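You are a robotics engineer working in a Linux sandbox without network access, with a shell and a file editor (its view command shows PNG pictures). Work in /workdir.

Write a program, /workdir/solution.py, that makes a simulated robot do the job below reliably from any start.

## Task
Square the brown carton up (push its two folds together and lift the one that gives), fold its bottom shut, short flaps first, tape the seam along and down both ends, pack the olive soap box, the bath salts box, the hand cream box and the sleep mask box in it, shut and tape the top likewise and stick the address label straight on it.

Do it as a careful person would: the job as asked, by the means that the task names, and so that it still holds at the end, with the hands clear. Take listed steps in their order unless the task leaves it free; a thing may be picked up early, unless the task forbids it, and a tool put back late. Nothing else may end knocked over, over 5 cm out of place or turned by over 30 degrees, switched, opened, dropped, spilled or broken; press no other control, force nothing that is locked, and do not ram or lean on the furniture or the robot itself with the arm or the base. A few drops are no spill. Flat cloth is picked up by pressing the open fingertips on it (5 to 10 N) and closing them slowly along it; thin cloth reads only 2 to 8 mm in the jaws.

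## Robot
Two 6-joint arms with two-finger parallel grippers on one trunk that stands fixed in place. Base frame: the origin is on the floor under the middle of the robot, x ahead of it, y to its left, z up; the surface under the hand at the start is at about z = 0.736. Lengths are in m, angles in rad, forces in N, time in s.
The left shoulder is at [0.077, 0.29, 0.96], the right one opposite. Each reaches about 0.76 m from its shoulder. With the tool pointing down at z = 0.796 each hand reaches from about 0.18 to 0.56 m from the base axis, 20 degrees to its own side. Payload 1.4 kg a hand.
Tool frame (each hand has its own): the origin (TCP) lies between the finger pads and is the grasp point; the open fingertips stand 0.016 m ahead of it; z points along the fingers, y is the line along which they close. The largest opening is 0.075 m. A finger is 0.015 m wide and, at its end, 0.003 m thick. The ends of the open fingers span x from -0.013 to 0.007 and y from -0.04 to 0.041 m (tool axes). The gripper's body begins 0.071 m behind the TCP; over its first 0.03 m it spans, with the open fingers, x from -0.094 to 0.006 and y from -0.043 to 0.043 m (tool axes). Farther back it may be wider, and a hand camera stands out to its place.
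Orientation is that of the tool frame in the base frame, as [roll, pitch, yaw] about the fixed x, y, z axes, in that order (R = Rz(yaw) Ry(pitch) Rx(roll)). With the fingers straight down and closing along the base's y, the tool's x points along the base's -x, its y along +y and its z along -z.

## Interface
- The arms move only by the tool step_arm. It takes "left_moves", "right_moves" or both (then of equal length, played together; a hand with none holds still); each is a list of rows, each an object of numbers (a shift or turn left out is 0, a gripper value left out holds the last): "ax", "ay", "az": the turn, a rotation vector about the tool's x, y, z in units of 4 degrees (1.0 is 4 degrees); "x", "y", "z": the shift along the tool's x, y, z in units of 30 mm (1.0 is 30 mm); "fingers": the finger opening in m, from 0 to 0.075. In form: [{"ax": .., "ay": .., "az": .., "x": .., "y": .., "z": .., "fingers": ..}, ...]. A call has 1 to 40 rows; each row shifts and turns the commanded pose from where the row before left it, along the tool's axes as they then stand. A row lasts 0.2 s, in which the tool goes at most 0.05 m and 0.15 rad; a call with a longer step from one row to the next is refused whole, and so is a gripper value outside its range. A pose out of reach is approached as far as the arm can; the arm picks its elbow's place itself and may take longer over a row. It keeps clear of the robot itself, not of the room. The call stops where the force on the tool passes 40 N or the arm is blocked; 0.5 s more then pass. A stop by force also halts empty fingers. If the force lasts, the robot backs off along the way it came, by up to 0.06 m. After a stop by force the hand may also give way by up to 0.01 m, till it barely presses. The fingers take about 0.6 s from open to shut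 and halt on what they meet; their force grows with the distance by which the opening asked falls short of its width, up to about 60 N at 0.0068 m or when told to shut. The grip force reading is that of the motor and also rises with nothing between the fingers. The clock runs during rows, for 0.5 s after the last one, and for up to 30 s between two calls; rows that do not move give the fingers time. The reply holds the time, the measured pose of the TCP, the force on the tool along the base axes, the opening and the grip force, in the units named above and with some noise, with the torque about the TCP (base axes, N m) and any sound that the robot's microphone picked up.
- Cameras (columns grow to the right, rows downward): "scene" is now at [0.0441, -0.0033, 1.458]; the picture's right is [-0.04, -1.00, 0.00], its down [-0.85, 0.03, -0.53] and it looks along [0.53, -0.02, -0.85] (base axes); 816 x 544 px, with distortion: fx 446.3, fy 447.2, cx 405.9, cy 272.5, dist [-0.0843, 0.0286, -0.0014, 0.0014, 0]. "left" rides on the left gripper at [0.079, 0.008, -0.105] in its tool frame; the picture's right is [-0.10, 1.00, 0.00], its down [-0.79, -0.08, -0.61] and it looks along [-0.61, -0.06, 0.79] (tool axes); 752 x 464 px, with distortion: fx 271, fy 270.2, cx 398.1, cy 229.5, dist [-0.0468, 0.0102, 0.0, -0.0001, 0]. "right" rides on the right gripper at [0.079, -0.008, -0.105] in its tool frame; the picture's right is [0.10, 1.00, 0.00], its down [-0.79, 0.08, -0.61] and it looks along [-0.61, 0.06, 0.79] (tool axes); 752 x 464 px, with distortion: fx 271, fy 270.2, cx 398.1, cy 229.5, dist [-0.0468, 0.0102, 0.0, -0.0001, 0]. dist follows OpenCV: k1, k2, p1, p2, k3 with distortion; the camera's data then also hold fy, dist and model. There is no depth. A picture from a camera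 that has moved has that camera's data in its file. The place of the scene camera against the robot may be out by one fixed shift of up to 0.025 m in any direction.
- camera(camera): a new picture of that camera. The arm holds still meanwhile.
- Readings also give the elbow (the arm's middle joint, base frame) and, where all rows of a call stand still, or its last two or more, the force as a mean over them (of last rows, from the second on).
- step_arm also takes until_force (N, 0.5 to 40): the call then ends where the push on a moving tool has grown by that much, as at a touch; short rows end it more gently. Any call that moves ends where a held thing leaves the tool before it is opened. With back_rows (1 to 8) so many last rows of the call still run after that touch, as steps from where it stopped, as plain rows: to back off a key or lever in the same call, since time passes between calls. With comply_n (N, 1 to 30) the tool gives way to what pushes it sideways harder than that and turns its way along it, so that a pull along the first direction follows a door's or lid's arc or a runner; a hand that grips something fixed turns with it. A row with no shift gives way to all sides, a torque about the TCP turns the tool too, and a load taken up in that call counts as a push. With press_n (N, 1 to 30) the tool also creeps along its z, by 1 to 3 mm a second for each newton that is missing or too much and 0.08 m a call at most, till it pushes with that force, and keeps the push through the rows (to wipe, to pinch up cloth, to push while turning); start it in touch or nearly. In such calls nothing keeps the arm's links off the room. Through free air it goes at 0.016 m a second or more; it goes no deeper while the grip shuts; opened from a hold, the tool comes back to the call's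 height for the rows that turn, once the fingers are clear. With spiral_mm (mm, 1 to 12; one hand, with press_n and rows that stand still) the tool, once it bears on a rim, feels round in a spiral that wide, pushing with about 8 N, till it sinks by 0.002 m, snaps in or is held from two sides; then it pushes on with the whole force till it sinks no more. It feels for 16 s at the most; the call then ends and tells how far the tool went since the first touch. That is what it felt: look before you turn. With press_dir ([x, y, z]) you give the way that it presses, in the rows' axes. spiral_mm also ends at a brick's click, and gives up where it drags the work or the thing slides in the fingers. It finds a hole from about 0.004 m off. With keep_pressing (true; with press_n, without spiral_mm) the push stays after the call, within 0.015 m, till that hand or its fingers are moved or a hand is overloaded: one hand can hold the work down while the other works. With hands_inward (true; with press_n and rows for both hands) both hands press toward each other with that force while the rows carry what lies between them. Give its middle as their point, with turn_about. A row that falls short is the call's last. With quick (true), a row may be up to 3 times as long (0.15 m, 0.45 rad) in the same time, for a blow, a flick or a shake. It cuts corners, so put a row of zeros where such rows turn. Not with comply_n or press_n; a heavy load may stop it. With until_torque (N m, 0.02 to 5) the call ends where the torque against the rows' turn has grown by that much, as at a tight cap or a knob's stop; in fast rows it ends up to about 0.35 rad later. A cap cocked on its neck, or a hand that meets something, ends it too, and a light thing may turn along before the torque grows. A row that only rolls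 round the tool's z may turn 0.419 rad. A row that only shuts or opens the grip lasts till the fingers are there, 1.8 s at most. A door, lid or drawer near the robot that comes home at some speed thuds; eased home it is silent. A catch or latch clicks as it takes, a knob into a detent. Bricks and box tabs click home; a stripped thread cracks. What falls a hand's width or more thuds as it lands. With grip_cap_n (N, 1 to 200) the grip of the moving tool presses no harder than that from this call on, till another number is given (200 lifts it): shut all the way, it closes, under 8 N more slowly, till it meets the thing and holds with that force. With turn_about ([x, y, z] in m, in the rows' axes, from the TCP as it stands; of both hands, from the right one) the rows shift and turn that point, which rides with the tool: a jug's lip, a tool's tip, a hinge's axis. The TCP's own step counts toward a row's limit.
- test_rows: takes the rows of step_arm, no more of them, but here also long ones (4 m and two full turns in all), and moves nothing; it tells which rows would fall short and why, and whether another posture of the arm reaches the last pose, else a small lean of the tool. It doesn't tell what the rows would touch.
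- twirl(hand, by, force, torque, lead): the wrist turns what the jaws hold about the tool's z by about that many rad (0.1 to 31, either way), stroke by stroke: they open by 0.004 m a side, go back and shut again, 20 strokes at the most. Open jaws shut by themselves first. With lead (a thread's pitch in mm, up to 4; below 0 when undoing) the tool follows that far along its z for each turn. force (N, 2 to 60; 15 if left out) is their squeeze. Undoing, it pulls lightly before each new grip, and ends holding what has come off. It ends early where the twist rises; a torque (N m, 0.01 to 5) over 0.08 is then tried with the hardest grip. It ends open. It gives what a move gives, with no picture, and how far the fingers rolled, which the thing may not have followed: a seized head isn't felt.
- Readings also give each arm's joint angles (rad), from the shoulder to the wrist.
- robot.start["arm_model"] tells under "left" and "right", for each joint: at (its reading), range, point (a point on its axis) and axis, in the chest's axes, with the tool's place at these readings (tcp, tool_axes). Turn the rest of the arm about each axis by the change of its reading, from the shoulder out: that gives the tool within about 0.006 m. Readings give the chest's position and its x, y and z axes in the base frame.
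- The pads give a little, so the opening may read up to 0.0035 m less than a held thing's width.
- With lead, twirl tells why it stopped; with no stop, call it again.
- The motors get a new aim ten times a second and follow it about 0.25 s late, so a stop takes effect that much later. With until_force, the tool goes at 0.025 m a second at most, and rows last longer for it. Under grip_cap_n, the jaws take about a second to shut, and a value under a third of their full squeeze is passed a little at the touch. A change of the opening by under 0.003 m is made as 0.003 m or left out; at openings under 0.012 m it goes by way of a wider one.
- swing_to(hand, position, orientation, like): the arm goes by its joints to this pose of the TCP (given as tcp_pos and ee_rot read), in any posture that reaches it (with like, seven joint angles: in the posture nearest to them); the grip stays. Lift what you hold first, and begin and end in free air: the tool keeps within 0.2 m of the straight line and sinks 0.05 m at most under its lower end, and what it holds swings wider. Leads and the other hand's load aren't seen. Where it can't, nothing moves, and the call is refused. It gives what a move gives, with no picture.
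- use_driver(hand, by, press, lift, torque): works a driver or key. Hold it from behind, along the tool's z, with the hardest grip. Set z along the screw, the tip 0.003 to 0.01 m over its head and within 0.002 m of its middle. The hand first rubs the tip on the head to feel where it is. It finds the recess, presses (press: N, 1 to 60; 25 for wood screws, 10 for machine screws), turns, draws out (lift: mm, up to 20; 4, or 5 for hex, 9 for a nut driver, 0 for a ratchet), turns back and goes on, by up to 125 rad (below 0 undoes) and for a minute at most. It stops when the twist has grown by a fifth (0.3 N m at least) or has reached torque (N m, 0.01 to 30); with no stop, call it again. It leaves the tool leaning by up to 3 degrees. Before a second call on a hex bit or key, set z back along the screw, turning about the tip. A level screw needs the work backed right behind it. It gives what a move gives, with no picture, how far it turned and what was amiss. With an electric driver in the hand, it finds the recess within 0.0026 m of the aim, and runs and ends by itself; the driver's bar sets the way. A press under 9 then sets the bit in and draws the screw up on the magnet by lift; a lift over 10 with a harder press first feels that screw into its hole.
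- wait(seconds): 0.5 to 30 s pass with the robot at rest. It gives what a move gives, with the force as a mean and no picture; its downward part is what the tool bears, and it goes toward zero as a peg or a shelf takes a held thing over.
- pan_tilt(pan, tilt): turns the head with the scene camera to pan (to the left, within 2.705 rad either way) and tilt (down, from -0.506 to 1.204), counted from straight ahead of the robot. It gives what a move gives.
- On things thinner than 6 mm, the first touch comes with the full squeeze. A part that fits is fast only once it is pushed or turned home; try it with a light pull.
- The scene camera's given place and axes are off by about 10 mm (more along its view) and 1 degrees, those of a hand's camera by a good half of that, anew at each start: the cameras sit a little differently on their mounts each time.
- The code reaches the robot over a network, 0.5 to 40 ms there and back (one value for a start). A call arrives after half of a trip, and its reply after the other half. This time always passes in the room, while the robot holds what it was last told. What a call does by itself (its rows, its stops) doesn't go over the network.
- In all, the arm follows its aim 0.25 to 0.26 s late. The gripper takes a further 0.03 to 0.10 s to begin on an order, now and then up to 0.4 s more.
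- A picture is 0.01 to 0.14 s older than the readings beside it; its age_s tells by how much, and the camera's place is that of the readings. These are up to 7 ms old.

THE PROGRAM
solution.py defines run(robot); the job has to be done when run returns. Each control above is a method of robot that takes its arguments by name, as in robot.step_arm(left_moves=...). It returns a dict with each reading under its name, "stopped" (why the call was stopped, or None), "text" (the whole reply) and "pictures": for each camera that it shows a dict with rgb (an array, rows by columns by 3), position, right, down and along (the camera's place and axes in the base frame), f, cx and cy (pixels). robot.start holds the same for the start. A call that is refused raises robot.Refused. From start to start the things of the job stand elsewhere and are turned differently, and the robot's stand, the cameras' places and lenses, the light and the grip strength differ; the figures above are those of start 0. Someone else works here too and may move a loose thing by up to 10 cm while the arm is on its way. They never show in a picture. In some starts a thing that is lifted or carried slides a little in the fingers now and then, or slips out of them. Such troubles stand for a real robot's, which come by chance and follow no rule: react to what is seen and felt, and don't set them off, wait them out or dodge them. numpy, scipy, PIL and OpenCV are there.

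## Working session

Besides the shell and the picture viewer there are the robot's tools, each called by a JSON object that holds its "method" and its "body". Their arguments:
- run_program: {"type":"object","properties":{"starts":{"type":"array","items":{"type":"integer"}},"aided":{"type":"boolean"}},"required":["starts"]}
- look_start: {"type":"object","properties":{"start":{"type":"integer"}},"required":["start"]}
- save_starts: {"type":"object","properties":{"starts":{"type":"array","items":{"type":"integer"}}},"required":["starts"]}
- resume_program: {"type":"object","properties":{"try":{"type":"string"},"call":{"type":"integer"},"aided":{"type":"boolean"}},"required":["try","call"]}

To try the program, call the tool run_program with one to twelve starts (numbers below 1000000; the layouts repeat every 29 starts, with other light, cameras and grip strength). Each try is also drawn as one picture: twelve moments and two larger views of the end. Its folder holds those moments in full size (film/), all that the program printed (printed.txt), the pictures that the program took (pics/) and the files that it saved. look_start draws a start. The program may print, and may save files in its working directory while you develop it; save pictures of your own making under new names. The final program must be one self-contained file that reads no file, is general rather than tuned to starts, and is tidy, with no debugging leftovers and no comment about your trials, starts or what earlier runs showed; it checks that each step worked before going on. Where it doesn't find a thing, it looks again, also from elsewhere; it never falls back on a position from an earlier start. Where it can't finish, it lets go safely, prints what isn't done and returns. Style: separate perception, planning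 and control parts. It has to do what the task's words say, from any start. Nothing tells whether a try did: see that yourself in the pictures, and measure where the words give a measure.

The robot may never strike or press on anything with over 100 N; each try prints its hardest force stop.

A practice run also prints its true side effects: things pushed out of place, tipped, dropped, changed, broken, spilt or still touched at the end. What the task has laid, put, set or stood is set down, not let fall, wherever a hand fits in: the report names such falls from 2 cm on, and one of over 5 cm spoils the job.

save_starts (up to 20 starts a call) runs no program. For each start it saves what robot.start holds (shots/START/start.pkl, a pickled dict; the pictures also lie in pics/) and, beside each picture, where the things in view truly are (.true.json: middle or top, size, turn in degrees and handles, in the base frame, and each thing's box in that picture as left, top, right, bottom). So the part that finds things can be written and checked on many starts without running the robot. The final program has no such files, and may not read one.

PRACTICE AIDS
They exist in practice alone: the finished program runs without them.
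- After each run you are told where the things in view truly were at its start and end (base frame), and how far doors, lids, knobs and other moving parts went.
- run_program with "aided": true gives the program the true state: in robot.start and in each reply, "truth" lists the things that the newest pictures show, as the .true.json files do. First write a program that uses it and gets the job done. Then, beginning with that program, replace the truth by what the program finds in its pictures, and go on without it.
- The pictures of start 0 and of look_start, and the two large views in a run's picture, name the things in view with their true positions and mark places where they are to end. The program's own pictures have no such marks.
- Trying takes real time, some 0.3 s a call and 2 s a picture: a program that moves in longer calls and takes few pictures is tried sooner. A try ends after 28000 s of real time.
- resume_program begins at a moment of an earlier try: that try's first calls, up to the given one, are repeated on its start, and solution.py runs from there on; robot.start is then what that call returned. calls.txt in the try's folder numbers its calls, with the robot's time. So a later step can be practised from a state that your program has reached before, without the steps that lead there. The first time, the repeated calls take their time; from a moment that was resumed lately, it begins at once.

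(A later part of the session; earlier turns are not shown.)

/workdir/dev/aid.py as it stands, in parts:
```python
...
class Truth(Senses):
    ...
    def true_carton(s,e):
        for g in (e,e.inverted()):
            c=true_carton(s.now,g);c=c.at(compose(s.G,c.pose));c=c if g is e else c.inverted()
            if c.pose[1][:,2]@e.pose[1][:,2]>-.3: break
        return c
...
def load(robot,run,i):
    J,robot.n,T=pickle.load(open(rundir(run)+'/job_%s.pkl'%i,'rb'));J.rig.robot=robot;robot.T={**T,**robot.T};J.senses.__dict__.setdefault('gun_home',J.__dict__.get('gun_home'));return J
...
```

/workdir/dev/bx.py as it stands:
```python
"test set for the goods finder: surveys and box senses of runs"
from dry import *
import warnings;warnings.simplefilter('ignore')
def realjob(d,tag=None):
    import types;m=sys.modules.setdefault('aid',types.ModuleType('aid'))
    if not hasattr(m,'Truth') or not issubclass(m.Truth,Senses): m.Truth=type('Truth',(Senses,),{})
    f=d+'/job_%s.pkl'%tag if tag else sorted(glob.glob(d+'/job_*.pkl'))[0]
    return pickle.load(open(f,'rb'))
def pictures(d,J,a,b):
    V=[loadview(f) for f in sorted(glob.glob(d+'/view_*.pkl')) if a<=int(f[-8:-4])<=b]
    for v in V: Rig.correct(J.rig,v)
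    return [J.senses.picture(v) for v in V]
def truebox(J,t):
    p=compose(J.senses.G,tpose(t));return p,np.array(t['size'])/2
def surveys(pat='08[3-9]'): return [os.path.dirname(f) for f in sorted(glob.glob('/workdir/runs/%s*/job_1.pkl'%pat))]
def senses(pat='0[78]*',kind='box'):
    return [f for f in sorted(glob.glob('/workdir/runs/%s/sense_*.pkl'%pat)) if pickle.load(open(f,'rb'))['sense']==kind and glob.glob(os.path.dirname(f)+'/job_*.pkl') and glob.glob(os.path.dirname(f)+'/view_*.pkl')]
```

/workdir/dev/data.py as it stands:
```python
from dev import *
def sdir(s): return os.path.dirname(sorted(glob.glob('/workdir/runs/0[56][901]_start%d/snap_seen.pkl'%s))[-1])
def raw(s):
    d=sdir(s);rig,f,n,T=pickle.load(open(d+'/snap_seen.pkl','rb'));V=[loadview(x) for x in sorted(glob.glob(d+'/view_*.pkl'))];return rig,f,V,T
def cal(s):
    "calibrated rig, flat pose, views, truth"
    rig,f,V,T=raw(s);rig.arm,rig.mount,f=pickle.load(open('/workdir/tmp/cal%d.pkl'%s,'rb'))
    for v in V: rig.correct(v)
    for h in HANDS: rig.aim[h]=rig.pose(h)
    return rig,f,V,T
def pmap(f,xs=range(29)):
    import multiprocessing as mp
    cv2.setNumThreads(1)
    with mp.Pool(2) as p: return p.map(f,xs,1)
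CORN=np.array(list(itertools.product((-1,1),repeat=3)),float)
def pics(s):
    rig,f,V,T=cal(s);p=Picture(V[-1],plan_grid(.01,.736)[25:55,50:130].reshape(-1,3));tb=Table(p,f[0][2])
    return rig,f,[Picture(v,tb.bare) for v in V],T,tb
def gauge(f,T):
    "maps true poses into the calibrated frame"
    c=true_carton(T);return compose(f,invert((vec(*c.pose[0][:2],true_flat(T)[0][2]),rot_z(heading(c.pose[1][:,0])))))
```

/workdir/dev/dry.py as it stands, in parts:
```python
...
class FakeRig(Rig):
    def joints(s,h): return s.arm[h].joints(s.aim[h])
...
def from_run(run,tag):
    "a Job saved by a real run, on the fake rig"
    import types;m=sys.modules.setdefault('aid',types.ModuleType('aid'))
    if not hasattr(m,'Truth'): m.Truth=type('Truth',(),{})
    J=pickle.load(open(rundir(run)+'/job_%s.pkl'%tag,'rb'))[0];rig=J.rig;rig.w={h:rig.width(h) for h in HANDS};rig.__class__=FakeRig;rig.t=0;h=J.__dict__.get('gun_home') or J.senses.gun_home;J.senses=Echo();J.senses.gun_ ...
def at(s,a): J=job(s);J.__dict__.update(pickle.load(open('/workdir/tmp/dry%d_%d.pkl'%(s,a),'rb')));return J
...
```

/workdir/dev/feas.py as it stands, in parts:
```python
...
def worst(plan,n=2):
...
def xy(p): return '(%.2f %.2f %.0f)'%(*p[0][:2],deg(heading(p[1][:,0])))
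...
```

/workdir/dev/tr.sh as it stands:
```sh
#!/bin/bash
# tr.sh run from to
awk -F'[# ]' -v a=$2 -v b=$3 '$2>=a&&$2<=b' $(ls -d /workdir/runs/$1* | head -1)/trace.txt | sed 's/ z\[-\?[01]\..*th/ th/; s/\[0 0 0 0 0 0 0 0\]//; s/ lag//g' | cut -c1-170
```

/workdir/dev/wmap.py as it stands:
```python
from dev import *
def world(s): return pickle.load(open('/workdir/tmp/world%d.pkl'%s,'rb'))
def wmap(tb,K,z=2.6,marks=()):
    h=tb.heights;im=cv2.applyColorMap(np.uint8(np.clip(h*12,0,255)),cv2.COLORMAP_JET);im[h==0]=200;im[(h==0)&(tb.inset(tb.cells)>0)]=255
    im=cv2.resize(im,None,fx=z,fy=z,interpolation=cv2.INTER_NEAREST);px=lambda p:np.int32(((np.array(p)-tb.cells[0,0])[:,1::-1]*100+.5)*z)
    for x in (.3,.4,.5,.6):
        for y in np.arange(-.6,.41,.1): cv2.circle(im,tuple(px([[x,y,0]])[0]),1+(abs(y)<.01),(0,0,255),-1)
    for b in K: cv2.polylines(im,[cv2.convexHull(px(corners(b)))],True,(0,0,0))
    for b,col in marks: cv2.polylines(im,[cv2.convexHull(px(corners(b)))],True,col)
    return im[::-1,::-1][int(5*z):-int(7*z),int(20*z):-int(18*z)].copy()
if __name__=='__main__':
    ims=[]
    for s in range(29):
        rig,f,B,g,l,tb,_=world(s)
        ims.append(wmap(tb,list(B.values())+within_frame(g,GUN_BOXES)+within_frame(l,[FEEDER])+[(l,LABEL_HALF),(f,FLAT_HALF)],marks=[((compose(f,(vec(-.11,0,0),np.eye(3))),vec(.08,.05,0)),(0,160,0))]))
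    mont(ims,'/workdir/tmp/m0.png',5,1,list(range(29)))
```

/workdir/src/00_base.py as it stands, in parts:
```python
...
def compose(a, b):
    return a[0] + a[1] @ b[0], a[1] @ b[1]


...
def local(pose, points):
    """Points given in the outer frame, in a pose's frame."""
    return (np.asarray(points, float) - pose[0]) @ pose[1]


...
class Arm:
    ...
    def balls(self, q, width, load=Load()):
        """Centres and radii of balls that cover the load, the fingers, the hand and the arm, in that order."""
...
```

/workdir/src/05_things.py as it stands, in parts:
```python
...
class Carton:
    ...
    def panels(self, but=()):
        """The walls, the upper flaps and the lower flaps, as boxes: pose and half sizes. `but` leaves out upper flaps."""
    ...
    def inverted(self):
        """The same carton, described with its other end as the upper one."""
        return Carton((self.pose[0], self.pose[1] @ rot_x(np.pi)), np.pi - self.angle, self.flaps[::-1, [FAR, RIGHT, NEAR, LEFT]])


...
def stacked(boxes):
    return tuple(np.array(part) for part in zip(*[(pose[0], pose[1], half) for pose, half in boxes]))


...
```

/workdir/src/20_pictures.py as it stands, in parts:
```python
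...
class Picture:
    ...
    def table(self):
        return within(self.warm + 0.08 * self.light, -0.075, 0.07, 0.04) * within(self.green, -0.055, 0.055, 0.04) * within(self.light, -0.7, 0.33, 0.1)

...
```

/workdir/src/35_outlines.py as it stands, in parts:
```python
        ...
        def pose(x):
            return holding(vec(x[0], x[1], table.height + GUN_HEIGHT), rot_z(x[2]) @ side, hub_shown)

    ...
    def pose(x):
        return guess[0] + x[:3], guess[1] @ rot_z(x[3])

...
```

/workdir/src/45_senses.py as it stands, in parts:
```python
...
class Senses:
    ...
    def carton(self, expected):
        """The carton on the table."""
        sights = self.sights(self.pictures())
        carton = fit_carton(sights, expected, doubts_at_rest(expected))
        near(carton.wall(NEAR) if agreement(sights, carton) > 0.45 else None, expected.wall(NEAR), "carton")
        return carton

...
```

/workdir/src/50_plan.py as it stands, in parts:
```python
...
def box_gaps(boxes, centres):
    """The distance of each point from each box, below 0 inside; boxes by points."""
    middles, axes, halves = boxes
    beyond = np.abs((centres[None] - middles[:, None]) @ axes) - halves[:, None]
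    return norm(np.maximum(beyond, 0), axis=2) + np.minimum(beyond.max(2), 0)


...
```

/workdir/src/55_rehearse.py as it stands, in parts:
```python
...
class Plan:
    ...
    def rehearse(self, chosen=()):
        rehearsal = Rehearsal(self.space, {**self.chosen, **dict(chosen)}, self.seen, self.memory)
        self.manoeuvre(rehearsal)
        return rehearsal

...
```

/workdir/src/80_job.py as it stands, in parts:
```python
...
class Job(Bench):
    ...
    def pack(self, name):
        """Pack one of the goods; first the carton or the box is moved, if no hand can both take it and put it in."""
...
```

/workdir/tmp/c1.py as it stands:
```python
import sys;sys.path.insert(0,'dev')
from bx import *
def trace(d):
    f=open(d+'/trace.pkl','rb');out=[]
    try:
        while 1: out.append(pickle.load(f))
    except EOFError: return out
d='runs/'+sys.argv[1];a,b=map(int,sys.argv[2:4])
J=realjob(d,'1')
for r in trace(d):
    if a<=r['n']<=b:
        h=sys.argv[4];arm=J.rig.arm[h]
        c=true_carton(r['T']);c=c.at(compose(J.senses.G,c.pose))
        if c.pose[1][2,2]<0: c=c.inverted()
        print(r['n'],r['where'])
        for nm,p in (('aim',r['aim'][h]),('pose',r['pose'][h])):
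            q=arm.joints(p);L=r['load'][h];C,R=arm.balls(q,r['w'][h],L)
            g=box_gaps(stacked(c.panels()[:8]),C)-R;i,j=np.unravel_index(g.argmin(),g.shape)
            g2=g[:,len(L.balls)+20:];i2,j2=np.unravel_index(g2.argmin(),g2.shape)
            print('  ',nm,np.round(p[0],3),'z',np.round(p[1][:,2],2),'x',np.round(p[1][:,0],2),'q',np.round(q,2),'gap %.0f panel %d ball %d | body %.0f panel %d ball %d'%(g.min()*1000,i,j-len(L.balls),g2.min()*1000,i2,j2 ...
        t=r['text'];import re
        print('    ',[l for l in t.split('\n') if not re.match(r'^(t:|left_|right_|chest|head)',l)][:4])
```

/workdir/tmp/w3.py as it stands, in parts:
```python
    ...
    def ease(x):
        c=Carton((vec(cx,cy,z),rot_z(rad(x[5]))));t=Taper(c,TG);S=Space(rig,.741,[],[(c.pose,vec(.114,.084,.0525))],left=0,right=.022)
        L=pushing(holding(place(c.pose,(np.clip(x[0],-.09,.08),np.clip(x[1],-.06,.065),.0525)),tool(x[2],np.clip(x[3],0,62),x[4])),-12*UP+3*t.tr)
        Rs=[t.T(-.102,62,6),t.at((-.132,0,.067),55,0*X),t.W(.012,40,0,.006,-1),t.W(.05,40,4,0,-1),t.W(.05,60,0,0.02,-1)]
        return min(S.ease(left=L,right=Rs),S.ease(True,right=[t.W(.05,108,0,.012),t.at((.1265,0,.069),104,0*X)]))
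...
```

```bash
cd /workdir && sed -i "s/J=realjob(d,'1')/J=realjob(d,'1')[0]/" tmp/c1.py && python3 tmp/c1.py 098_start99 503 511 right | cut -c1-230; python3 tmp/c1.py 098_start97 558 558 left| cut -c1-230;  python3 tmp/c1.py 098_start97 512 512 left| cut -c1-230
```

```text
503 put_box:645
   aim [ 0.426 -0.158  0.864] z [-0.08  0.26 -0.96] x [0.14 0.96 0.24] q [0.16 0.45 1.8  0.94 1.3  1.85] gap 10 panel 4 ball 19 | body 17 panel 4 ball 0
   pose [ 0.426 -0.158  0.867] z [-0.09  0.26 -0.96] x [0.14 0.96 0.24] q [0.16 0.45 1.79 0.95 1.3  1.85] gap 9 panel 4 ball 19 | body 18 panel 4 ball 0
     ["right joints allow a turn about the tool's z of: [0.175, -4.014]"]
504 put_box:646
   aim [ 0.425 -0.158  0.769] z [-0.06  0.24 -0.97] x [0.13 0.96 0.23] q [0.17 0.63 1.95 0.58 1.32 1.86] gap -7 panel 7 ball 36 | body -7 panel 7 ball 16
   pose [ 0.454 -0.154  0.792] z [ 0.06  0.27 -0.96] x [0.1  0.96 0.27] q [0.16 0.58 1.93 0.52 1.32 1.86] gap -5 panel 7 ball 36 | body -5 panel 7 ball 16
     ["right joints allow a turn about the tool's z of: [0.175, -4.014]", 'the right forearm leant on something, up to 7 N']
505 put_box:650
   aim [ 0.429 -0.159  0.959] z [-0.16  0.3  -0.94] x [0.16 0.95 0.27] q [0.13 0.43 1.45 1.38 1.25 1.82] gap 35 panel 7 ball -14 | body 88 panel 5 ball 2
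   pose [ 0.426 -0.157  0.962] z [-0.15  0.3  -0.94] x [0.15 0.95 0.27] q [0.14 0.41 1.47 1.37 1.25 1.82] gap 36 panel 7 ball -14 | body 91 panel 5 ball 2
     ["right joints allow a turn about the tool's z of: [0.175, -4.014]", 'the right forearm leant on something, up to 7 N']
506 perform:157
   aim [ 0.426 -0.157  0.962] z [-0.15  0.3  -0.94] x [0.15 0.95 0.27] q [0.14 0.41 1.47 1.37 1.25 1.82] gap 36 panel 7 ball -14 | body 91 panel 5 ball 2
   pose [ 0.426 -0.157  0.962] z [-0.15  0.29 -0.94] x [0.15 0.95 0.27] q [0.14 0.41 1.46 1.37 1.25 1.83] gap 36 panel 7 ball -14 | body 91 panel 5 ball 2
     ["left joints allow a turn about the tool's z of: [0.175, -3.84]", "right joints allow a turn about the tool's z of: [0.175, -4.014]"]
507 put_back:797
   aim [ 0.441 -0.008  0.821] z [-0.24  0.06 -0.97] x [-0.91  0.33  0.24] q [0.54 1.4  0.24 1.67 1.4  0.88] gap 6 panel 7 ball 19 | body 6 panel 7 ball 0
   pose [ 0.452 -0.003  0.8  ] z [-0.19  0.09 -0.98] x [-0.92  0.33  0.21] q [0.54 1.35 0.41 1.5  1.4  0.88] gap 10 panel 7 ball 20 | body 10 panel 7 ball 0
     ["right joints allow a turn about the tool's z of: [1.222, 0.0]"]
508 put_back:797
   aim [ 0.441 -0.008  0.821] z [-0.24  0.06 -0.97] x [-0.91  0.33  0.24] q [0.54 1.4  0.24 1.67 1.4  0.88] gap 6 panel 7 ball 19 | body 6 panel 7 ball 0
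   pose [0.454 0.001 0.776] z [-0.2   0.09 -0.98] x [-0.92  0.32  0.21] q [0.54 1.45 0.31 1.51 1.39 0.87] gap 15 panel 3 ball 19 | body 15 panel 7 ball 0
     ["right joints allow a turn about the tool's z of: [1.222, 0.0]"]
509 put_back:797
   aim [ 0.441 -0.008  0.821] z [-0.24  0.06 -0.97] x [-0.91  0.33  0.24] q [0.54 1.4  0.24 1.67 1.4  0.88] gap 6 panel 7 ball 19 | body 6 panel 7 ball 0
   pose [ 0.455 -0.     0.794] z [-0.18  0.09 -0.98] x [-0.92  0.33  0.2 ] q [0.54 1.4  0.34 1.52 1.4  0.88] gap 13 panel 7 ball 20 | body 13 panel 7 ball 0
     ["right joints allow a turn about the tool's z of: [1.222, 0.0]"]
510 put_back:798
   aim [ 0.446 -0.005  0.764] z [-0.24  0.06 -0.97] x [-0.91  0.33  0.24] q [0.54 1.45 0.37 1.5  1.4  0.88] gap 9 panel 3 ball 19 | body 10 panel 3 ball 0
   pose [ 0.454 -0.002  0.78 ] z [-0.19  0.08 -0.98] x [-0.92  0.34  0.21] q [0.54 1.42 0.35 1.5  1.4  0.88] gap 12 panel 3 ball 19 | body 12 panel 7 ball 0
     ["right joints allow a turn about the tool's z of: [1.222, 0.0]"]
511 perform:157
   aim [ 0.446 -0.005  0.764] z [-0.24  0.06 -0.97] x [-0.91  0.33  0.24] q [0.54 1.45 0.37 1.5  1.4  0.88] gap -3 panel 3 ball 19 | body 10 panel 3 ball 0
   pose [ 0.451 -0.004  0.775] z [-0.21  0.07 -0.98] x [-0.91  0.34  0.22] q [0.54 1.43 0.36 1.5  1.4  0.88] gap -2 panel 3 ball 19 | body 11 panel 7 ball 0
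     ["right joints allow a turn about the tool's z of: [1.222, 0.0]"]
558 put_box:645
   aim [ 0.429 -0.08   0.87 ] z [-0.16 -0.41 -0.9 ] x [-0.16 -0.89  0.43] q [0.6  0.91 1.09 1.03 1.13 2.  ] gap -11 panel 7 ball 22 | body -11 panel 7 ball 2
   pose [ 0.434 -0.088  0.899] z [-0.12 -0.43 -0.89] x [-0.19 -0.87  0.45] q [0.61 0.88 1.04 1.06 1.13 2.  ] gap 0 panel 7 ball 22 | body 0 panel 7 ball 2
     ["left joints allow a turn about the tool's z of: [1.047, 0.0]"]
512 put_box:646
   aim [ 0.445 -0.015  0.78 ] z [ 0.19  0.16 -0.97] x [0.14 0.97 0.18] q [ 0.84  1.21  0.78  1.14  1.82 -0.89] gap -15 panel 7 ball 36 | body -15 panel 7 ball 16
   pose [ 0.445 -0.014  0.801] z [ 0.22  0.17 -0.96] x [0.15 0.97 0.21] q [ 0.85  1.17  0.79  1.17  1.85 -0.9 ] gap -11 panel 7 ball 36 | body -11 panel 7 ball 16
     ["left joints allow a turn about the tool's z of: [1.047, -2.967]"]
```

```bash
cd /workdir && grep -n "pack\|move_box\|draw_box\|shift_\|Trouble" runs/098_start99/log.txt | head -12 | cut -c1-240; echo; grep -n "pack\|move_box\|draw_box\|shift_\|Trouble" runs/098_start97/log.txt | head -18 | cut -c1-240; bash dev/tr.sh 098_start97 555 558;  bash dev/tr.sh 098_start97 507 508; sed -n '/def worst/,/^def [a-v]/p' dev/dry.py | head -20
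```

```text
2:> #54 shift_flat (0.44 -0.22 -92) 
27:> #299 shift_shut (0.46 -0.17 -87) 
31:> #360 move_box (0.43 -0.01 -19) 
32:> #385 pack (-0.04 0.05 0) 
34:> #412 move_box (0.42 -0.02 -23) 
35:> #437 pack (0.04 0.05 180) 
37:> #462 move_box (0.43 -0.01 -19) 
38:> #484 pack (-0.05 -0.02 0) 
42:Trouble with packing the hand cream box: the right hand has slipped or is caught.
45:> #562 move_box (0.43 -0.01 -19) 
48:Trouble with packing the hand cream box: the hand cream box is not to be seen.
50:Trouble with packing the hand cream box: the hand cream box is not to be seen.

2:> #54 shift_flat (0.43 -0.24 -89) 
4:> #106 move_box (0.45 0.26 65) 
27:> #309 shift_shut (0.46 -0.16 -85) 
31:> #370 pack (-0.05 0.04 0) 
33:> #397 pack (0.04 0.05 180) 
35:> #422 draw_box (0.60 0.06 99) 
37:Trouble with packing the hand cream box: the hand cream box is not to be seen.
39:> #445 draw_box (0.60 0.05 91) 
41:Trouble with packing the hand cream box: the hand cream box is not to be seen.
43:> #469 move_box (0.44 0.19 109) 
44:> #492 pack (-0.05 -0.02 0) 
46:> #519 move_box (0.44 0.22 79) 
47:> #542 pack (0.04 -0.02 180) 
49:Trouble with packing the sleep mask box: an arm was stopped: stopped in row 10 (left hand): the arm was blocked (forearm on something outside); the commanded pose is now the measured one.
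52:> #595 pack (0.04 -0.02 180) 
56:> #621 shift_open (0.45 -0.07 -95) -55 tuck:254 l.reach, -46 tuck:240 l.reach
58:Trouble with shutting and taping the top: the arms have no room for it.
59:> #643 shift_open (0.45 -0.07 -96) -65 tuck:254 l.reach, -59 tuck:240 l.reach
#555 put_box:642 l[-1 0 -1] P[0 1 0] w51.8 C[440 -72 800] y-102 th89 [90 90 0 0 -1 -1 1 -1]
#557 carton d[1 0 0] r[0 0 0] th91 up[0 0 0 0] lo[87 90 89 90] ERR d[0 2 -6] r[-1 0 0] th-0 up[-1 1 1 1] lo[0 1 -1 0] ag0.79
#558 put_box:645 l[5 -8 29] P[0 -2 -4] w51.8 C[440 -72 800] y-102 th89 [90 90 0 0 -1 -1 1 7]
#508 carton d[23 -11 0] r[0 0 -2] th91 up[0 0 0 0] lo[87 90 89 90] ERR d[1 3 -6] r[-1 -1 0] th0 up[-1 1 1 1] lo[0 1 -1 0] ag0.71
```

```bash
cd /workdir && cat dev/dry.py | head -120; grep -n "def worst" -A16 dev/feas.py; grep -n "def brief" -A8 dev/feas.py
```

```text
"kinematic dry run of the whole job: dry.py starts [first last]"
from feas import *
class FakeRig(Rig):
    def joints(s,h): return s.arm[h].joints(s.aim[h])
    def width(s,h): return s.w[h]
    def settle(s,*a,**k): s.t+=.7*bool(a)
    def steer(s,h): pass
    def follow(s,paths,fingers=None,hold=0,**k):
        s.t+=.5+.2*(hold+max(map(len,paths.values())))
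        for h,p in paths.items(): s.aim[h]=p[-1]
        s.w.update(fingers or {})
class Echo:
    gun_home=None
    def gun(s,e): s.gun_home=s.gun_home or e;return e
    def __getattr__(s,n): return lambda e=None,*a:e
def take(s,hand,thickness,load=Load(),most=200): s.rig.w[hand]=max(thickness,.0004);s.rig.load[hand]=load._replace(source=s.rig.load[hand].source or s.rig.aim[hand][:2])
Performance.take=take
def find(J,name,finder,*places):
    J.rest();return {'carton':J.carton,'tape gun':J.gun,'label':J.label}.get(name) or J.goods.get(name) or finder.keywords['guess']
Bench.find=find;sol.tape_shares=lambda *a:[1]
LOG=[]
_perf=Job.perform;DONE=[];T0=[0]
def perform(s,p):
    if p.ease()<.001 or VERB: LOG.append('%s%s %s [%.0fs]'%(p.manoeuvre.func.__name__,brief(result(p)),worst(p),time.process_time()-T0[0]))
    DONE.append(p.manoeuvre.func.__name__)
    try: return _perf(s,p)
    finally: T0[0]=time.process_time()
Job.perform=perform;Performance.let_go=lambda s:0
VERB='-v' in sys.argv
def job(s):
    rig,f,B,g,l,tb=W(s);rig.__class__=FakeRig;rig.t=0;rig.w=dict.fromkeys(HANDS,OPEN)
    J=Job(rig,Echo());J.table,J.carton,J.goods,J.gun,J.senses.gun_home,J.label=tb,lying(f,rad(2)),B,g,g,l;return J
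def from_run(run,tag):
    "a Job saved by a real run, on the fake rig"
    import types;m=sys.modules.setdefault('aid',types.ModuleType('aid'))
    if not hasattr(m,'Truth'): m.Truth=type('Truth',(),{})
    J=pickle.load(open(rundir(run)+'/job_%s.pkl'%tag,'rb'))[0];rig=J.rig;rig.w={h:rig.width(h) for h in HANDS};rig.__class__=FakeRig;rig.t=0;h=J.__dict__.get('gun_home') or J.senses.gun_home;J.senses=Echo();J.senses.gun_home=h;return J
def at(s,a): J=job(s);J.__dict__.update(pickle.load(open('/workdir/tmp/dry%d_%d.pkl'%(s,a),'rb')));return J
def one(s):
    LOG.clear();DONE.clear();t=time.process_time();J=job(s);J.rest();end='ok'
    a,b=[int(x) for x in sys.argv[2:4]] if len(sys.argv)>3 else (1,99)
    if a>1: J.__dict__.update(pickle.load(open('/workdir/tmp/dry%d_%d.pkl'%(s,a),'rb')))
    try:
        for i,(n,f) in list(enumerate(J.steps()))[a:b+1]:
            f();pickle.dump({k:v for k,v in J.__dict__.items() if k!='senses'},open('/workdir/tmp/dry%d_%d.pkl'%(s,i+1),'wb'))
    except Unfinished as e: end='FAIL %d %s: %s'%(i,n,e)
    print('%d %s sim %.0f cpu %.0f %s'%(s,end,J.rig.t,time.process_time()-t,' '.join('%s*%d'%(k,DONE.count(k)) for k in('move_gun','shift_flat','shift_open','shift_shut','move_box') if k in DONE))+''.join('\n    '+l for l in LOG),flush=True)
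if __name__=='__main__': pmap(one,eval(sys.argv[1]))
8:def worst(plan,n=2):
9-    "the tightest places of a plan"
10-    import traceback
11-    R=sol.Rehearsal;tags={};r0,m0=R.reach,R.mind
12-    def where(): return next(('%s:%d'%(fr.name,fr.lineno) for fr in traceback.extract_stack()[::-1] if '60_moves' in fr.filename and fr.name!='roll'),'')
13-    def reach(s,poses,parts=1): tags[len(s.eases)]=(where(),[h[0]+'.'+k for h in poses for k in NAMES]+['arms']);r0(s,poses,parts)
14-    def mind(s,*e): tags[len(s.eases)]=(where(),['fit']+['foot']*20);m0(s,*e)
15-    R.reach,R.mind=reach,mind
16-    try: E=plan.rehearse().eases
17-    finally: R.reach,R.mind=r0,m0
18-    L=sorted((e.min(),tags[i][0]+' '+tags[i][1][e.argmin()]) for i,e in enumerate(E));o={}
19-    for e,t in L: o.setdefault(t,e)
20-    return ', '.join('%.0f %s'%(e*1000,t) for t,e in list(o.items())[:n] if e<.004 or t==L[0][1])
21-def xy(p): return '(%.2f %.2f %.0f)'%(*p[0][:2],deg(heading(p[1][:,0])))
22-def result(plan): return plan.manoeuvre(Rehearsal(plan.space,plan.chosen,plan.seen,plan.memory))
23-def solve(rig,tb,boxes,*ms,**k):
24-    t=time.process_time();p=best_plan(Space(rig,tb,boxes),ms,**k);p.t=time.process_time()-t;p.txt='%s [%.0fs]'%(worst(p),p.t);return p
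25:def brief(r):
26-    try: return xy(r.pose if isinstance(r,Carton) else r[0] if isinstance(r[0],tuple) else r)
27-    except Exception: return ''
28-def pairs(plan,n=4):
29-    "the tightest ball-work pairs"
30-    R=sol.Rehearsal;r0=R.room;L={}
31-    def room(s,h,pose):
32-        o=r0(s,h,pose);c,r=o[1][0];k=len(s.loads[h].balls);g=box_gaps(s.work,c)-r
33-        for b,i in zip(*np.nonzero(g<.004)):
```

```bash
cd /workdir && cat > tmp/c2.py <<'E'
import sys;sys.path.insert(0,'dev')
from bx import *
def trace(d):
    f=open(d+'/trace.pkl','rb');out=[]
    try:
        while 1: out.append(pickle.load(f))
    except EOFError: return out
rows=[]
for d in sorted(glob.glob('runs/'+sys.argv[1])):
    if not os.path.exists(d+'/trace.pkl') or not glob.glob(d+'/job_*.pkl'): continue
    J=realjob(d)[0];T=trace(d);cur=None
    for r in T:
        if not r['where'].startswith('put_box'):
            if cur: rows.append(cur);cur=None
            continue
        hs=[h for h in HANDS if r['load'][h].weight]
        if not hs: continue
        h=hs[0];arm=J.rig.arm[h]
        c=true_carton(r['T']);c=c.at(compose(J.senses.G,c.pose))
        if c.pose[1][2,2]<0: c=c.inverted()
        p=r['aim'][h];l=local(c.pose,p[0])
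        if abs(l[0])>.11 or abs(l[1])>.08 or l[2]>.1: continue
        C,R=arm.balls(arm.joints(p),r['w'][h]);P=c.panels()[:8]
        P=[(compose(pose, (-0.034 * Y, np.eye(3))), size + (0.0, 0.034, 0.0)) for pose, size in P]
        g=(box_gaps(stacked(P),C)-R)[:,20:];i,j=np.unravel_index(g.argmin(),g.shape)
        lag=r['pose'][h][0]-p[0]
        new=dict(d=d[5:],n=r['n'],h=h[0],g=g.min()*1000,i=i,j=j,lag=lag[2]*1000,l=np.sign(l[:2]))
        if cur is None: cur=new
        else:
            m=max(cur['lag'],new['lag'])
            if new['g']<cur['g']: cur=new
            cur['lag']=m
rows.sort(key=lambda r:r['g'])
print(len(rows))
for r in rows[:45]: print('%(d)s #%(n)d %(h)s gap %(g).0f p%(i)d b%(j)d lag %(lag).0f %(l)s'%r)
print([(round(r['g']),round(r['lag'])) for r in rows[45:] if r['lag']>8])
E
python3 tmp/c2.py '0[89]*'; ls runs | tail -50 | tr '\n' ' '
```

```text
88
098_start97 #561 l gap -34 p7 b19 lag 35 [ 1. -1.]
098_start97 #512 l gap -29 p7 b16 lag 22 [-1. -1.]
096_start84 #374 r gap -10 p6 b20 lag 5 [1. 1.]
098_start97 #390 l gap -10 p7 b16 lag 12 [-1.  1.]
096_start81 #581 r gap -8 p6 b20 lag 2 [-1. -1.]
096_start81 #533 r gap -8 p7 b20 lag 8 [1. 1.]
096_start88 #349 l gap -8 p5 b20 lag 15 [-1.  1.]
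098_start99 #504 r gap -7 p7 b16 lag 23 [-1. -1.]
098_start100 #341 l gap -7 p5 b20 lag 22 [-1.  1.]
096_start82 #494 r gap -7 p5 b16 lag 3 [ 1. -1.]
098_start93 #518 r gap -6 p7 b20 lag 2 [ 1. -1.]
096_start73 #524 r gap -6 p7 b16 lag 2 [-1. -1.]
096_start69 #546 r gap -6 p5 b16 lag 4 [ 1. -1.]
096_start88 #477 l gap -6 p7 b16 lag 1 [-1. -1.]
098_start96 #501 r gap -5 p7 b16 lag 17 [-1. -1.]
098_start90 #538 r gap -5 p7 b20 lag -1 [ 1. -1.]
098_start98 #499 r gap -5 p5 b16 lag 1 [ 1. -1.]
096_start80 #478 r gap -5 p5 b16 lag 1 [ 1. -1.]
096_start85 #490 r gap -5 p6 b20 lag 2 [ 1. -1.]
096_start84 #495 r gap -5 p5 b16 lag 1 [ 1. -1.]
096_start81 #627 r gap -5 p7 b20 lag 1 [ 1. -1.]
096_start80 #435 r gap -5 p6 b20 lag 1 [-1. -1.]
098_start90 #493 r gap -5 p6 b20 lag 1 [-1. -1.]
096_start70 #447 r gap -4 p7 b20 lag 1 [1. 1.]
096_start73 #573 r gap -4 p7 b20 lag 1 [ 1. -1.]
098_start91 #506 r gap -4 p5 b16 lag 0 [ 1. -1.]
096_start82 #406 r gap -4 p5 b16 lag 1 [1. 1.]
098_start92 #521 r gap -4 p7 b20 lag 2 [ 1. -1.]
098_start100 #396 l gap -4 p7 b16 lag 4 [-1. -1.]
098_start95 #456 r gap -4 p6 b20 lag 4 [-1. -1.]
098_start89 #555 r gap -4 p6 b20 lag 2 [ 1. -1.]
096_start80 #390 r gap -4 p7 b20 lag 1 [1. 1.]
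098_start94 #537 r gap -4 p5 b16 lag 0 [ 1. -1.]
098_start99 #455 r gap -4 p7 b20 lag 12 [1. 1.]
096_start84 #451 r gap -4 p6 b20 lag 1 [-1. -1.]
096_start69 #434 r gap -4 p7 b20 lag 2 [1. 1.]
096_start70 #649 r gap -3 p5 b16 lag 0 [ 1. -1.]
098_start89 #490 r gap -3 p6 b20 lag 2 [-1. -1.]
096_start86 #565 r gap -3 p5 b16 lag 1 [ 1. -1.]
098_start95 #507 r gap -3 p5 b16 lag 1 [ 1. -1.]
098_start93 #472 r gap -3 p7 b16 lag 1 [-1. -1.]
098_start98 #388 r gap -3 p7 b20 lag -1 [1. 1.]
098_start94 #492 r gap -3 p6 b20 lag 2 [-1. -1.]
098_start97 #614 l gap -3 p7 b0 lag 4 [ 1. -1.]
098_start100 #423 l gap -2 p6 b20 lag 4 [ 1. -1.]
[(-1, 9), (5, 20)]
093_start54 093_start56 093_start58 093_start59 093_start60 093_start61 093_start62 093_start63 093_start64 093_start65 093_start66 093_start67 094_start61 095_start68 095_start69 095_start70 095_start71 095_start72 095_start73 095_start74 095_start75 095_start76 095_start77 095_start78 095_start79 096_start69 096_start70 096_start73 096_start80 096_start81 096_start82 096_start83 096_start84 096_start85 096_start86 096_start87 096_start88 097_start87 098_start100 098_start89 098_start90 098_start91 098_start92 098_start93 098_start94 098_start95 098_start96 098_start97 098_start98 098_start99 
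```

```bash
cd /workdir && cat > tmp/c3.py <<'E'
import sys;sys.path.insert(0,'dev')
from dry import *
class Stop(Exception): pass
def perf(s,p):
    print(p.manoeuvre.func.__name__,p.manoeuvre.keywords.get('hand'),'ease %.1f'%(p.ease()*1000),worst(p,6));r=p.rehearse();print('   ',[(k[:3],round(float(p.chosen.get(k,k[1])),3)) for k in r.free]);raise Stop
Job.perform=perf
for run,tag,name in (('098_start99','c484',2),('098_start97','c542',3),('098_start96',None,2),('098_start100',None,0),('096_start88',None,0)):
    if tag is None:
        L=[l for l in open('runs/%s/log.txt'%run) if l.startswith('>') and ' pack ' in l];tag='c'+L[name].split()[1][1:]
    J=from_run(run,tag);print(run,tag,xy(J.carton.pose),'z %.3f'%(J.carton.pose[0][2]-J.table.height))
    try: J.pack(GOODS[name])
    except Stop: pass
E
python3 tmp/c3.py; grep -h "^#[0-9]* \(find \)\?carton" runs/098_start9[0-4]/trace.txt | grep "up\[0 0 0 0\] lo\[[89]" | sed 's/up\[0 0 0 0\] lo[^E]*//' | cut -c1-110 | head -50
```

```text
098_start99 c484 (0.44 -0.20 -96) z 0.048
pack right ease 4.2 4 pick_box:623 r.reach
    [((-1, 0, 1), 0.16), ((-30, -10, 20), -14.015), ((-0.5, 0.0, 0.5), 0.075), ((-12, 0, 12), -1.262), ((-0.05, 0.0, 0.05), -0.01), ((-0.05, 0.0, 0.05), -0.003), ((0.003, 0.008, 0.015), 0.008), ((-0.04, -0.025, -0.005), -0.023), ((-26, 0, 26), -4.108), ((-0.04, 0.0, 0.04), 0.004), ((-0.04, 0.0, 0.04), -0.001), ((-25, 0, 25), 3.272), ((-25, 0, 25), 5.809)]
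098_start97 c542 (0.44 -0.07 -102) z 0.047
pack left ease 2.7 3 put_box:648 l.J6, 3 put_box:647 l.J6, 3 put_box:646 l.J6, 3 put_box:650 l.J6
    [((-1, 0, 1), 0.848), ((-30, -10, 20), -22.754), ((-0.5, 0.0, 0.5), 0.0), ((-12, 0, 12), 0.0), ((-0.05, 0.0, 0.05), 0.0), ((-0.05, 0.0, 0.05), 0.0), ((0.003, 0.008, 0.015), 0.005), ((-0.04, -0.025, -0.005), -0.016), ((-26, 0, 26), 3.104), ((-0.04, 0.0, 0.04), 0.014), ((-0.04, 0.0, 0.04), 0.012), ((-25, 0, 25), -8.459), ((-25, 0, 25), 5.443)]
098_start96 c483 (0.37 -0.22 -90) z 0.050
pack right ease 3.6 4 pick_box:628 r.things
    [((-1, 0, 1), 0.019), ((-30, -10, 20), -14.24), ((-0.5, 0.0, 0.5), -0.287), ((-12, 0, 12), 5.182), ((-0.05, 0.0, 0.05), 0.004), ((-0.05, 0.0, 0.05), -0.014), ((0.003, 0.008, 0.015), 0.003), ((-0.04, -0.025, -0.005), -0.026), ((-26, 0, 26), 3.317), ((-0.04, 0.0, 0.04), -0.0), ((-0.04, 0.0, 0.04), -0.0), ((-25, 0, 25), 0.001), ((-25, 0, 25), -0.059)]
098_start100 c322 (0.37 -0.07 -107) z 0.049
move_box left ease 11.9 12 pick_box:628 l.work
    [((-1, 0, 1), -0.187), ((-40, 0, 45), 8.663), ((-0.5, 0.0, 0.5), 0.012), ((-12, 0, 12), -0.797), ((-0.05, 0.0, 0.05), -0.002), ((-0.05, 0.0, 0.05), 0.0), ((-26, 0, 26), 1.965), ((-0.04, 0.0, 0.04), -0.0), ((-0.04, 0.0, 0.04), -0.0), ((-25, 0, 25), 0.055), ((-25, 0, 25), -0.001)]
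096_start88 c330 (0.38 -0.08 -108) z 0.052
pack left ease 3.2 3 put_box:646 l.work, 3 put_box:647 l.work, 3 put_box:648 l.work
    [((-1, 0, 1), -0.79), ((-30, -10, 20), -20.889), ((-0.5, 0.0, 0.5), 0.0), ((-12, 0, 12), 0.0), ((-0.05, 0.0, 0.05), 0.0), ((-0.05, 0.0, 0.05), 0.0), ((0.003, 0.008, 0.015), 0.014), ((0.007, 0.009, 0.012), 0.011), ((-26, 0, 26), 25.48), ((-0.04, 0.0, 0.04), -0.016), ((-0.04, 0.0, 0.04), 0.025), ((-25, 0, 25), 1.49), ((-25, 0, 25), -1.068)]
#354 find carton d[-7 -2 -3] r[-1 0 1] th91 ERR d[-2 1 -3] r[-1 0 0] th-0 up[0 -1 -1 0] lo[0 0 0 0] ag0.65
#393 carton d[1 2 0] r[0 0 0] th91 ERR d[-1 3 -3] r[-1 0 0] th-0 up[0 -1 -1 1] lo[0 0 0 0] ag0.70
#402 find carton d[0 0 -1] r[0 0 0] th91 ERR d[-2 1 -4] r[-1 0 0] th-0 up[0 -1 -1 0] lo[0 0 0 0] ag0.65
#439 carton d[1 2 0] r[0 0 0] th91 ERR d[-1 3 -4] r[-1 0 0] th-0 up[0 -1 -1 1] lo[0 0 0 0] ag0.71
#449 find carton d[1 0 -1] r[0 0 0] th91 ERR d[-1 1 -5] r[-1 0 0] th-0 up[0 -1 -1 0] lo[0 0 0 0] ag0.67
#489 carton d[2 2 0] r[0 0 0] th91 ERR d[0 3 -5] r[-1 0 1] th-0 up[0 -1 -1 1] lo[0 0 0 0] ag0.77
#500 find carton d[0 1 0] r[0 0 0] th91 ERR d[-1 1 -5] r[-1 0 0] th-0 up[0 -1 -1 0] lo[0 0 0 0] ag0.67
#536 carton d[0 1 0] r[0 0 0] th91 ERR d[-1 3 -5] r[-1 0 0] th0 up[0 -1 -1 1] lo[0 0 0 0] ag0.78
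#545 find carton d[-1 -1 2] r[0 0 0] th91 ERR d[-2 0 -3] r[-1 0 0] th-1 up[0 -1 -1 0] lo[0 0 0 0] ag0.61
#552 carton d[0 -2 2] r[0 0 0] th92 ERR d[-2 -1 -1] r[-1 1 0] th1 up[0 -1 -1 1] lo[0 0 0 0] ag0.86
#325 find carton d[-3 -2 -1] r[0 0 1] th92 ERR d[-3 0 -2] r[0 0 0] th0 up[0 -1 -1 0] lo[-3 1 0 0] ag0.78
#347 find carton d[0 0 -1] r[0 0 0] th92 ERR d[-2 0 -2] r[0 0 0] th-0 up[0 -1 -1 0] lo[0 1 0 0] ag0.78
#390 carton d[2 2 0] r[0 0 0] th92 ERR d[-1 2 -3] r[0 0 1] th-1 up[0 -1 -1 1] lo[-3 0 0 -1] ag0.67
#401 find carton d[1 0 0] r[0 0 0] th92 ERR d[-2 0 -3] r[0 0 0] th-0 up[0 -1 -1 1] lo[-3 1 0 0] ag0.78
#413 carton d[1 2 -1] r[0 0 0] th92 ERR d[-1 2 -4] r[-1 0 1] th-0 up[0 -1 -1 1] lo[0 1 0 -1] ag0.65
#423 find carton d[0 0 0] r[0 0 0] th92 ERR d[-2 0 -3] r[0 0 0] th-0 up[0 -1 -1 1] lo[0 1 0 0] ag0.78
#459 carton d[1 2 -1] r[0 0 0] th92 ERR d[-1 2 -4] r[-1 0 1] th-0 up[0 -1 -1 1] lo[0 1 0 -1] ag0.73
#468 find carton d[0 0 0] r[0 0 0] th92 ERR d[-2 0 -3] r[0 0 0] th-0 up[0 -1 -1 1] lo[0 1 0 0] ag0.79
#503 carton d[1 2 -1] r[0 0 0] th92 ERR d[-1 2 -4] r[-1 0 1] th-0 up[0 -1 -1 1] lo[0 1 0 -1] ag0.72
#512 find carton d[0 0 0] r[0 0 0] th92 ERR d[-2 0 -3] r[-1 0 0] th0 up[0 -1 -1 1] lo[0 1 0 0] ag0.80
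#519 carton d[1 1 3] r[0 0 1] th93 ERR d[-1 1 -1] r[0 0 1] th1 up[0 -1 -1 1] lo[0 1 0 -1] ag0.80
#309 find carton d[1 4 -2] r[-1 0 1] th91 ERR d[-1 0 -3] r[-1 0 0] th0 up[0 0 0 0] lo[-3 0 0 0] ag0.68
#351 carton d[0 1 0] r[0 0 0] th91 ERR d[-1 1 -3] r[0 0 0] th0 up[0 0 0 0] lo[0 0 -1 0] ag0.70
#360 find carton d[0 1 -1] r[0 0 0] th91 ERR d[0 1 -4] r[-1 0 0] th1 up[0 0 0 0] lo[-3 0 0 0] ag0.70
#407 carton d[0 0 0] r[0 1 0] th91 ERR d[-1 1 -4] r[-1 0 0] th0 up[0 0 0 0] lo[0 0 -1 0] ag0.66
#417 find carton d[0 -1 -1] r[0 0 0] th91 ERR d[0 0 -5] r[-1 0 0] th1 up[0 0 0 0] lo[-3 0 0 0] ag0.70
#459 carton d[-1 1 0] r[0 1 1] th91 ERR d[-1 2 -5] r[-1 0 0] th1 up[0 0 0 0] lo[0 0 -1 0] ag0.77
#469 find carton d[0 1 -1] r[0 0 0] th91 ERR d[0 1 -5] r[-1 0 0] th1 up[0 0 0 0] lo[-3 0 0 0] ag0.70
#519 carton d[-1 0 0] r[0 1 0] th91 ERR d[-1 1 -5] r[-1 0 0] th1 up[0 0 0 0] lo[0 0 -1 0] ag0.69
#528 find carton d[0 0 0] r[0 0 0] th91 ERR d[0 1 -6] r[-1 0 -1] th1 up[0 0 0 0] lo[-3 0 0 0] ag0.67
#535 carton d[-1 0 5] r[1 0 1] th90 ERR d[-1 1 -1] r[0 0 0] th0 up[0 0 0 1] lo[-3 0 -1 0] ag0.73
#337 find carton d[-5 5 -2] r[-1 0 -1] th91 ERR d[-1 1 -2] r[-1 0 0] th0 up[0 -1 -1 0] lo[0 1 0 0] ag0.79
#374 carton d[1 1 0] r[0 0 0] th91 ERR d[-1 2 -3] r[-1 0 0] th0 up[0 -1 -1 0] lo[-2 0 0 0] ag0.77
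#385 find carton d[0 3 -1] r[0 0 0] th91 ERR d[-1 2 -3] r[-1 0 0] th1 up[0 -1 -1 0] lo[-2 1 0 0] ag0.82
#418 carton d[1 1 0] r[0 0 0] th91 ERR d[-1 3 -4] r[-1 0 0] th1 up[0 -1 -1 0] lo[-2 1 0 0] ag0.80
#430 find carton d[0 0 -1] r[0 0 0] th91 ERR d[-1 2 -4] r[-1 0 0] th1 up[0 -1 -1 0] lo[-2 1 0 0] ag0.85
#468 carton d[1 1 0] r[0 0 0] th91 ERR d[0 3 -4] r[-1 0 0] th0 up[0 -1 -1 0] lo[-2 0 0 0] ag0.84
#479 find carton d[0 0 0] r[0 0 0] th91 ERR d[-1 2 -4] r[-1 0 0] th1 up[0 -1 2 0] lo[-2 1 0 0] ag0.87
#514 carton d[0 1 0] r[0 0 0] th91 ERR d[-1 3 -4] r[-1 0 0] th0 up[0 -1 2 0] lo[-2 1 0 0] ag0.84
#525 find carton d[-1 0 0] r[0 0 0] th91 ERR d[-1 2 -4] r[-1 0 0] th1 up[0 -1 2 0] lo[-2 1 0 0] ag0.86
#532 carton d[0 -1 3] r[0 0 0] th91 ERR d[-2 1 -1] r[0 0 0] th0 up[0 -1 2 1] lo[0 1 0 0] ag0.85
#334 find carton d[-3 1 -2] r[-1 0 1] th92 ERR d[-1 1 -3] r[-1 0 0] th0 up[0 -1 -1 0] lo[-2 0 0 0] ag0.76
#348 find carton d[0 0 -1] r[0 0 0] th93 ERR d[-1 1 -4] r[-1 0 0] th0 up[0 -1 -1 0] lo[-2 0 0 0] ag0.74
#389 carton d[2 1 0] r[0 0 0] th92 ERR d[1 3 -4] r[0 0 0] th-0 up[0 -1 -1 0] lo[0 0 0 0] ag0.62
#398 find carton d[0 -1 1] r[0 0 0] th92 ERR d[-1 1 -3] r[-1 0 0] th-1 up[0 -1 -1 0] lo[0 0 0 0] ag0.66
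#436 carton d[1 2 0] r[0 0 0] th92 ERR d[-1 2 -3] r[-1 0 0] th-0 up[0 -1 -1 0] lo[0 0 0 0] ag0.77
#448 find carton d[0 0 0] r[0 0 0] th92 ERR d[-1 1 -3] r[-1 0 0] th-1 up[0 -1 -1 0] lo[0 0 0 0] ag0.75
#488 carton d[2 2 0] r[0 0 0] th92 ERR d[0 3 -3] r[-1 0 0] th-1 up[0 -1 -1 0] lo[0 0 0 0] ag0.82
#499 find carton d[0 0 0] r[0 0 0] th92 ERR d[-1 1 -3] r[-1 0 0] th-1 up[0 -1 -1 0] lo[0 0 0 0] ag0.76
#533 carton d[1 1 0] r[0 0 0] th92 ERR d[-1 2 -3] r[-1 0 0] th-0 up[0 -1 -1 0] lo[0 0 0 0] ag0.77
```

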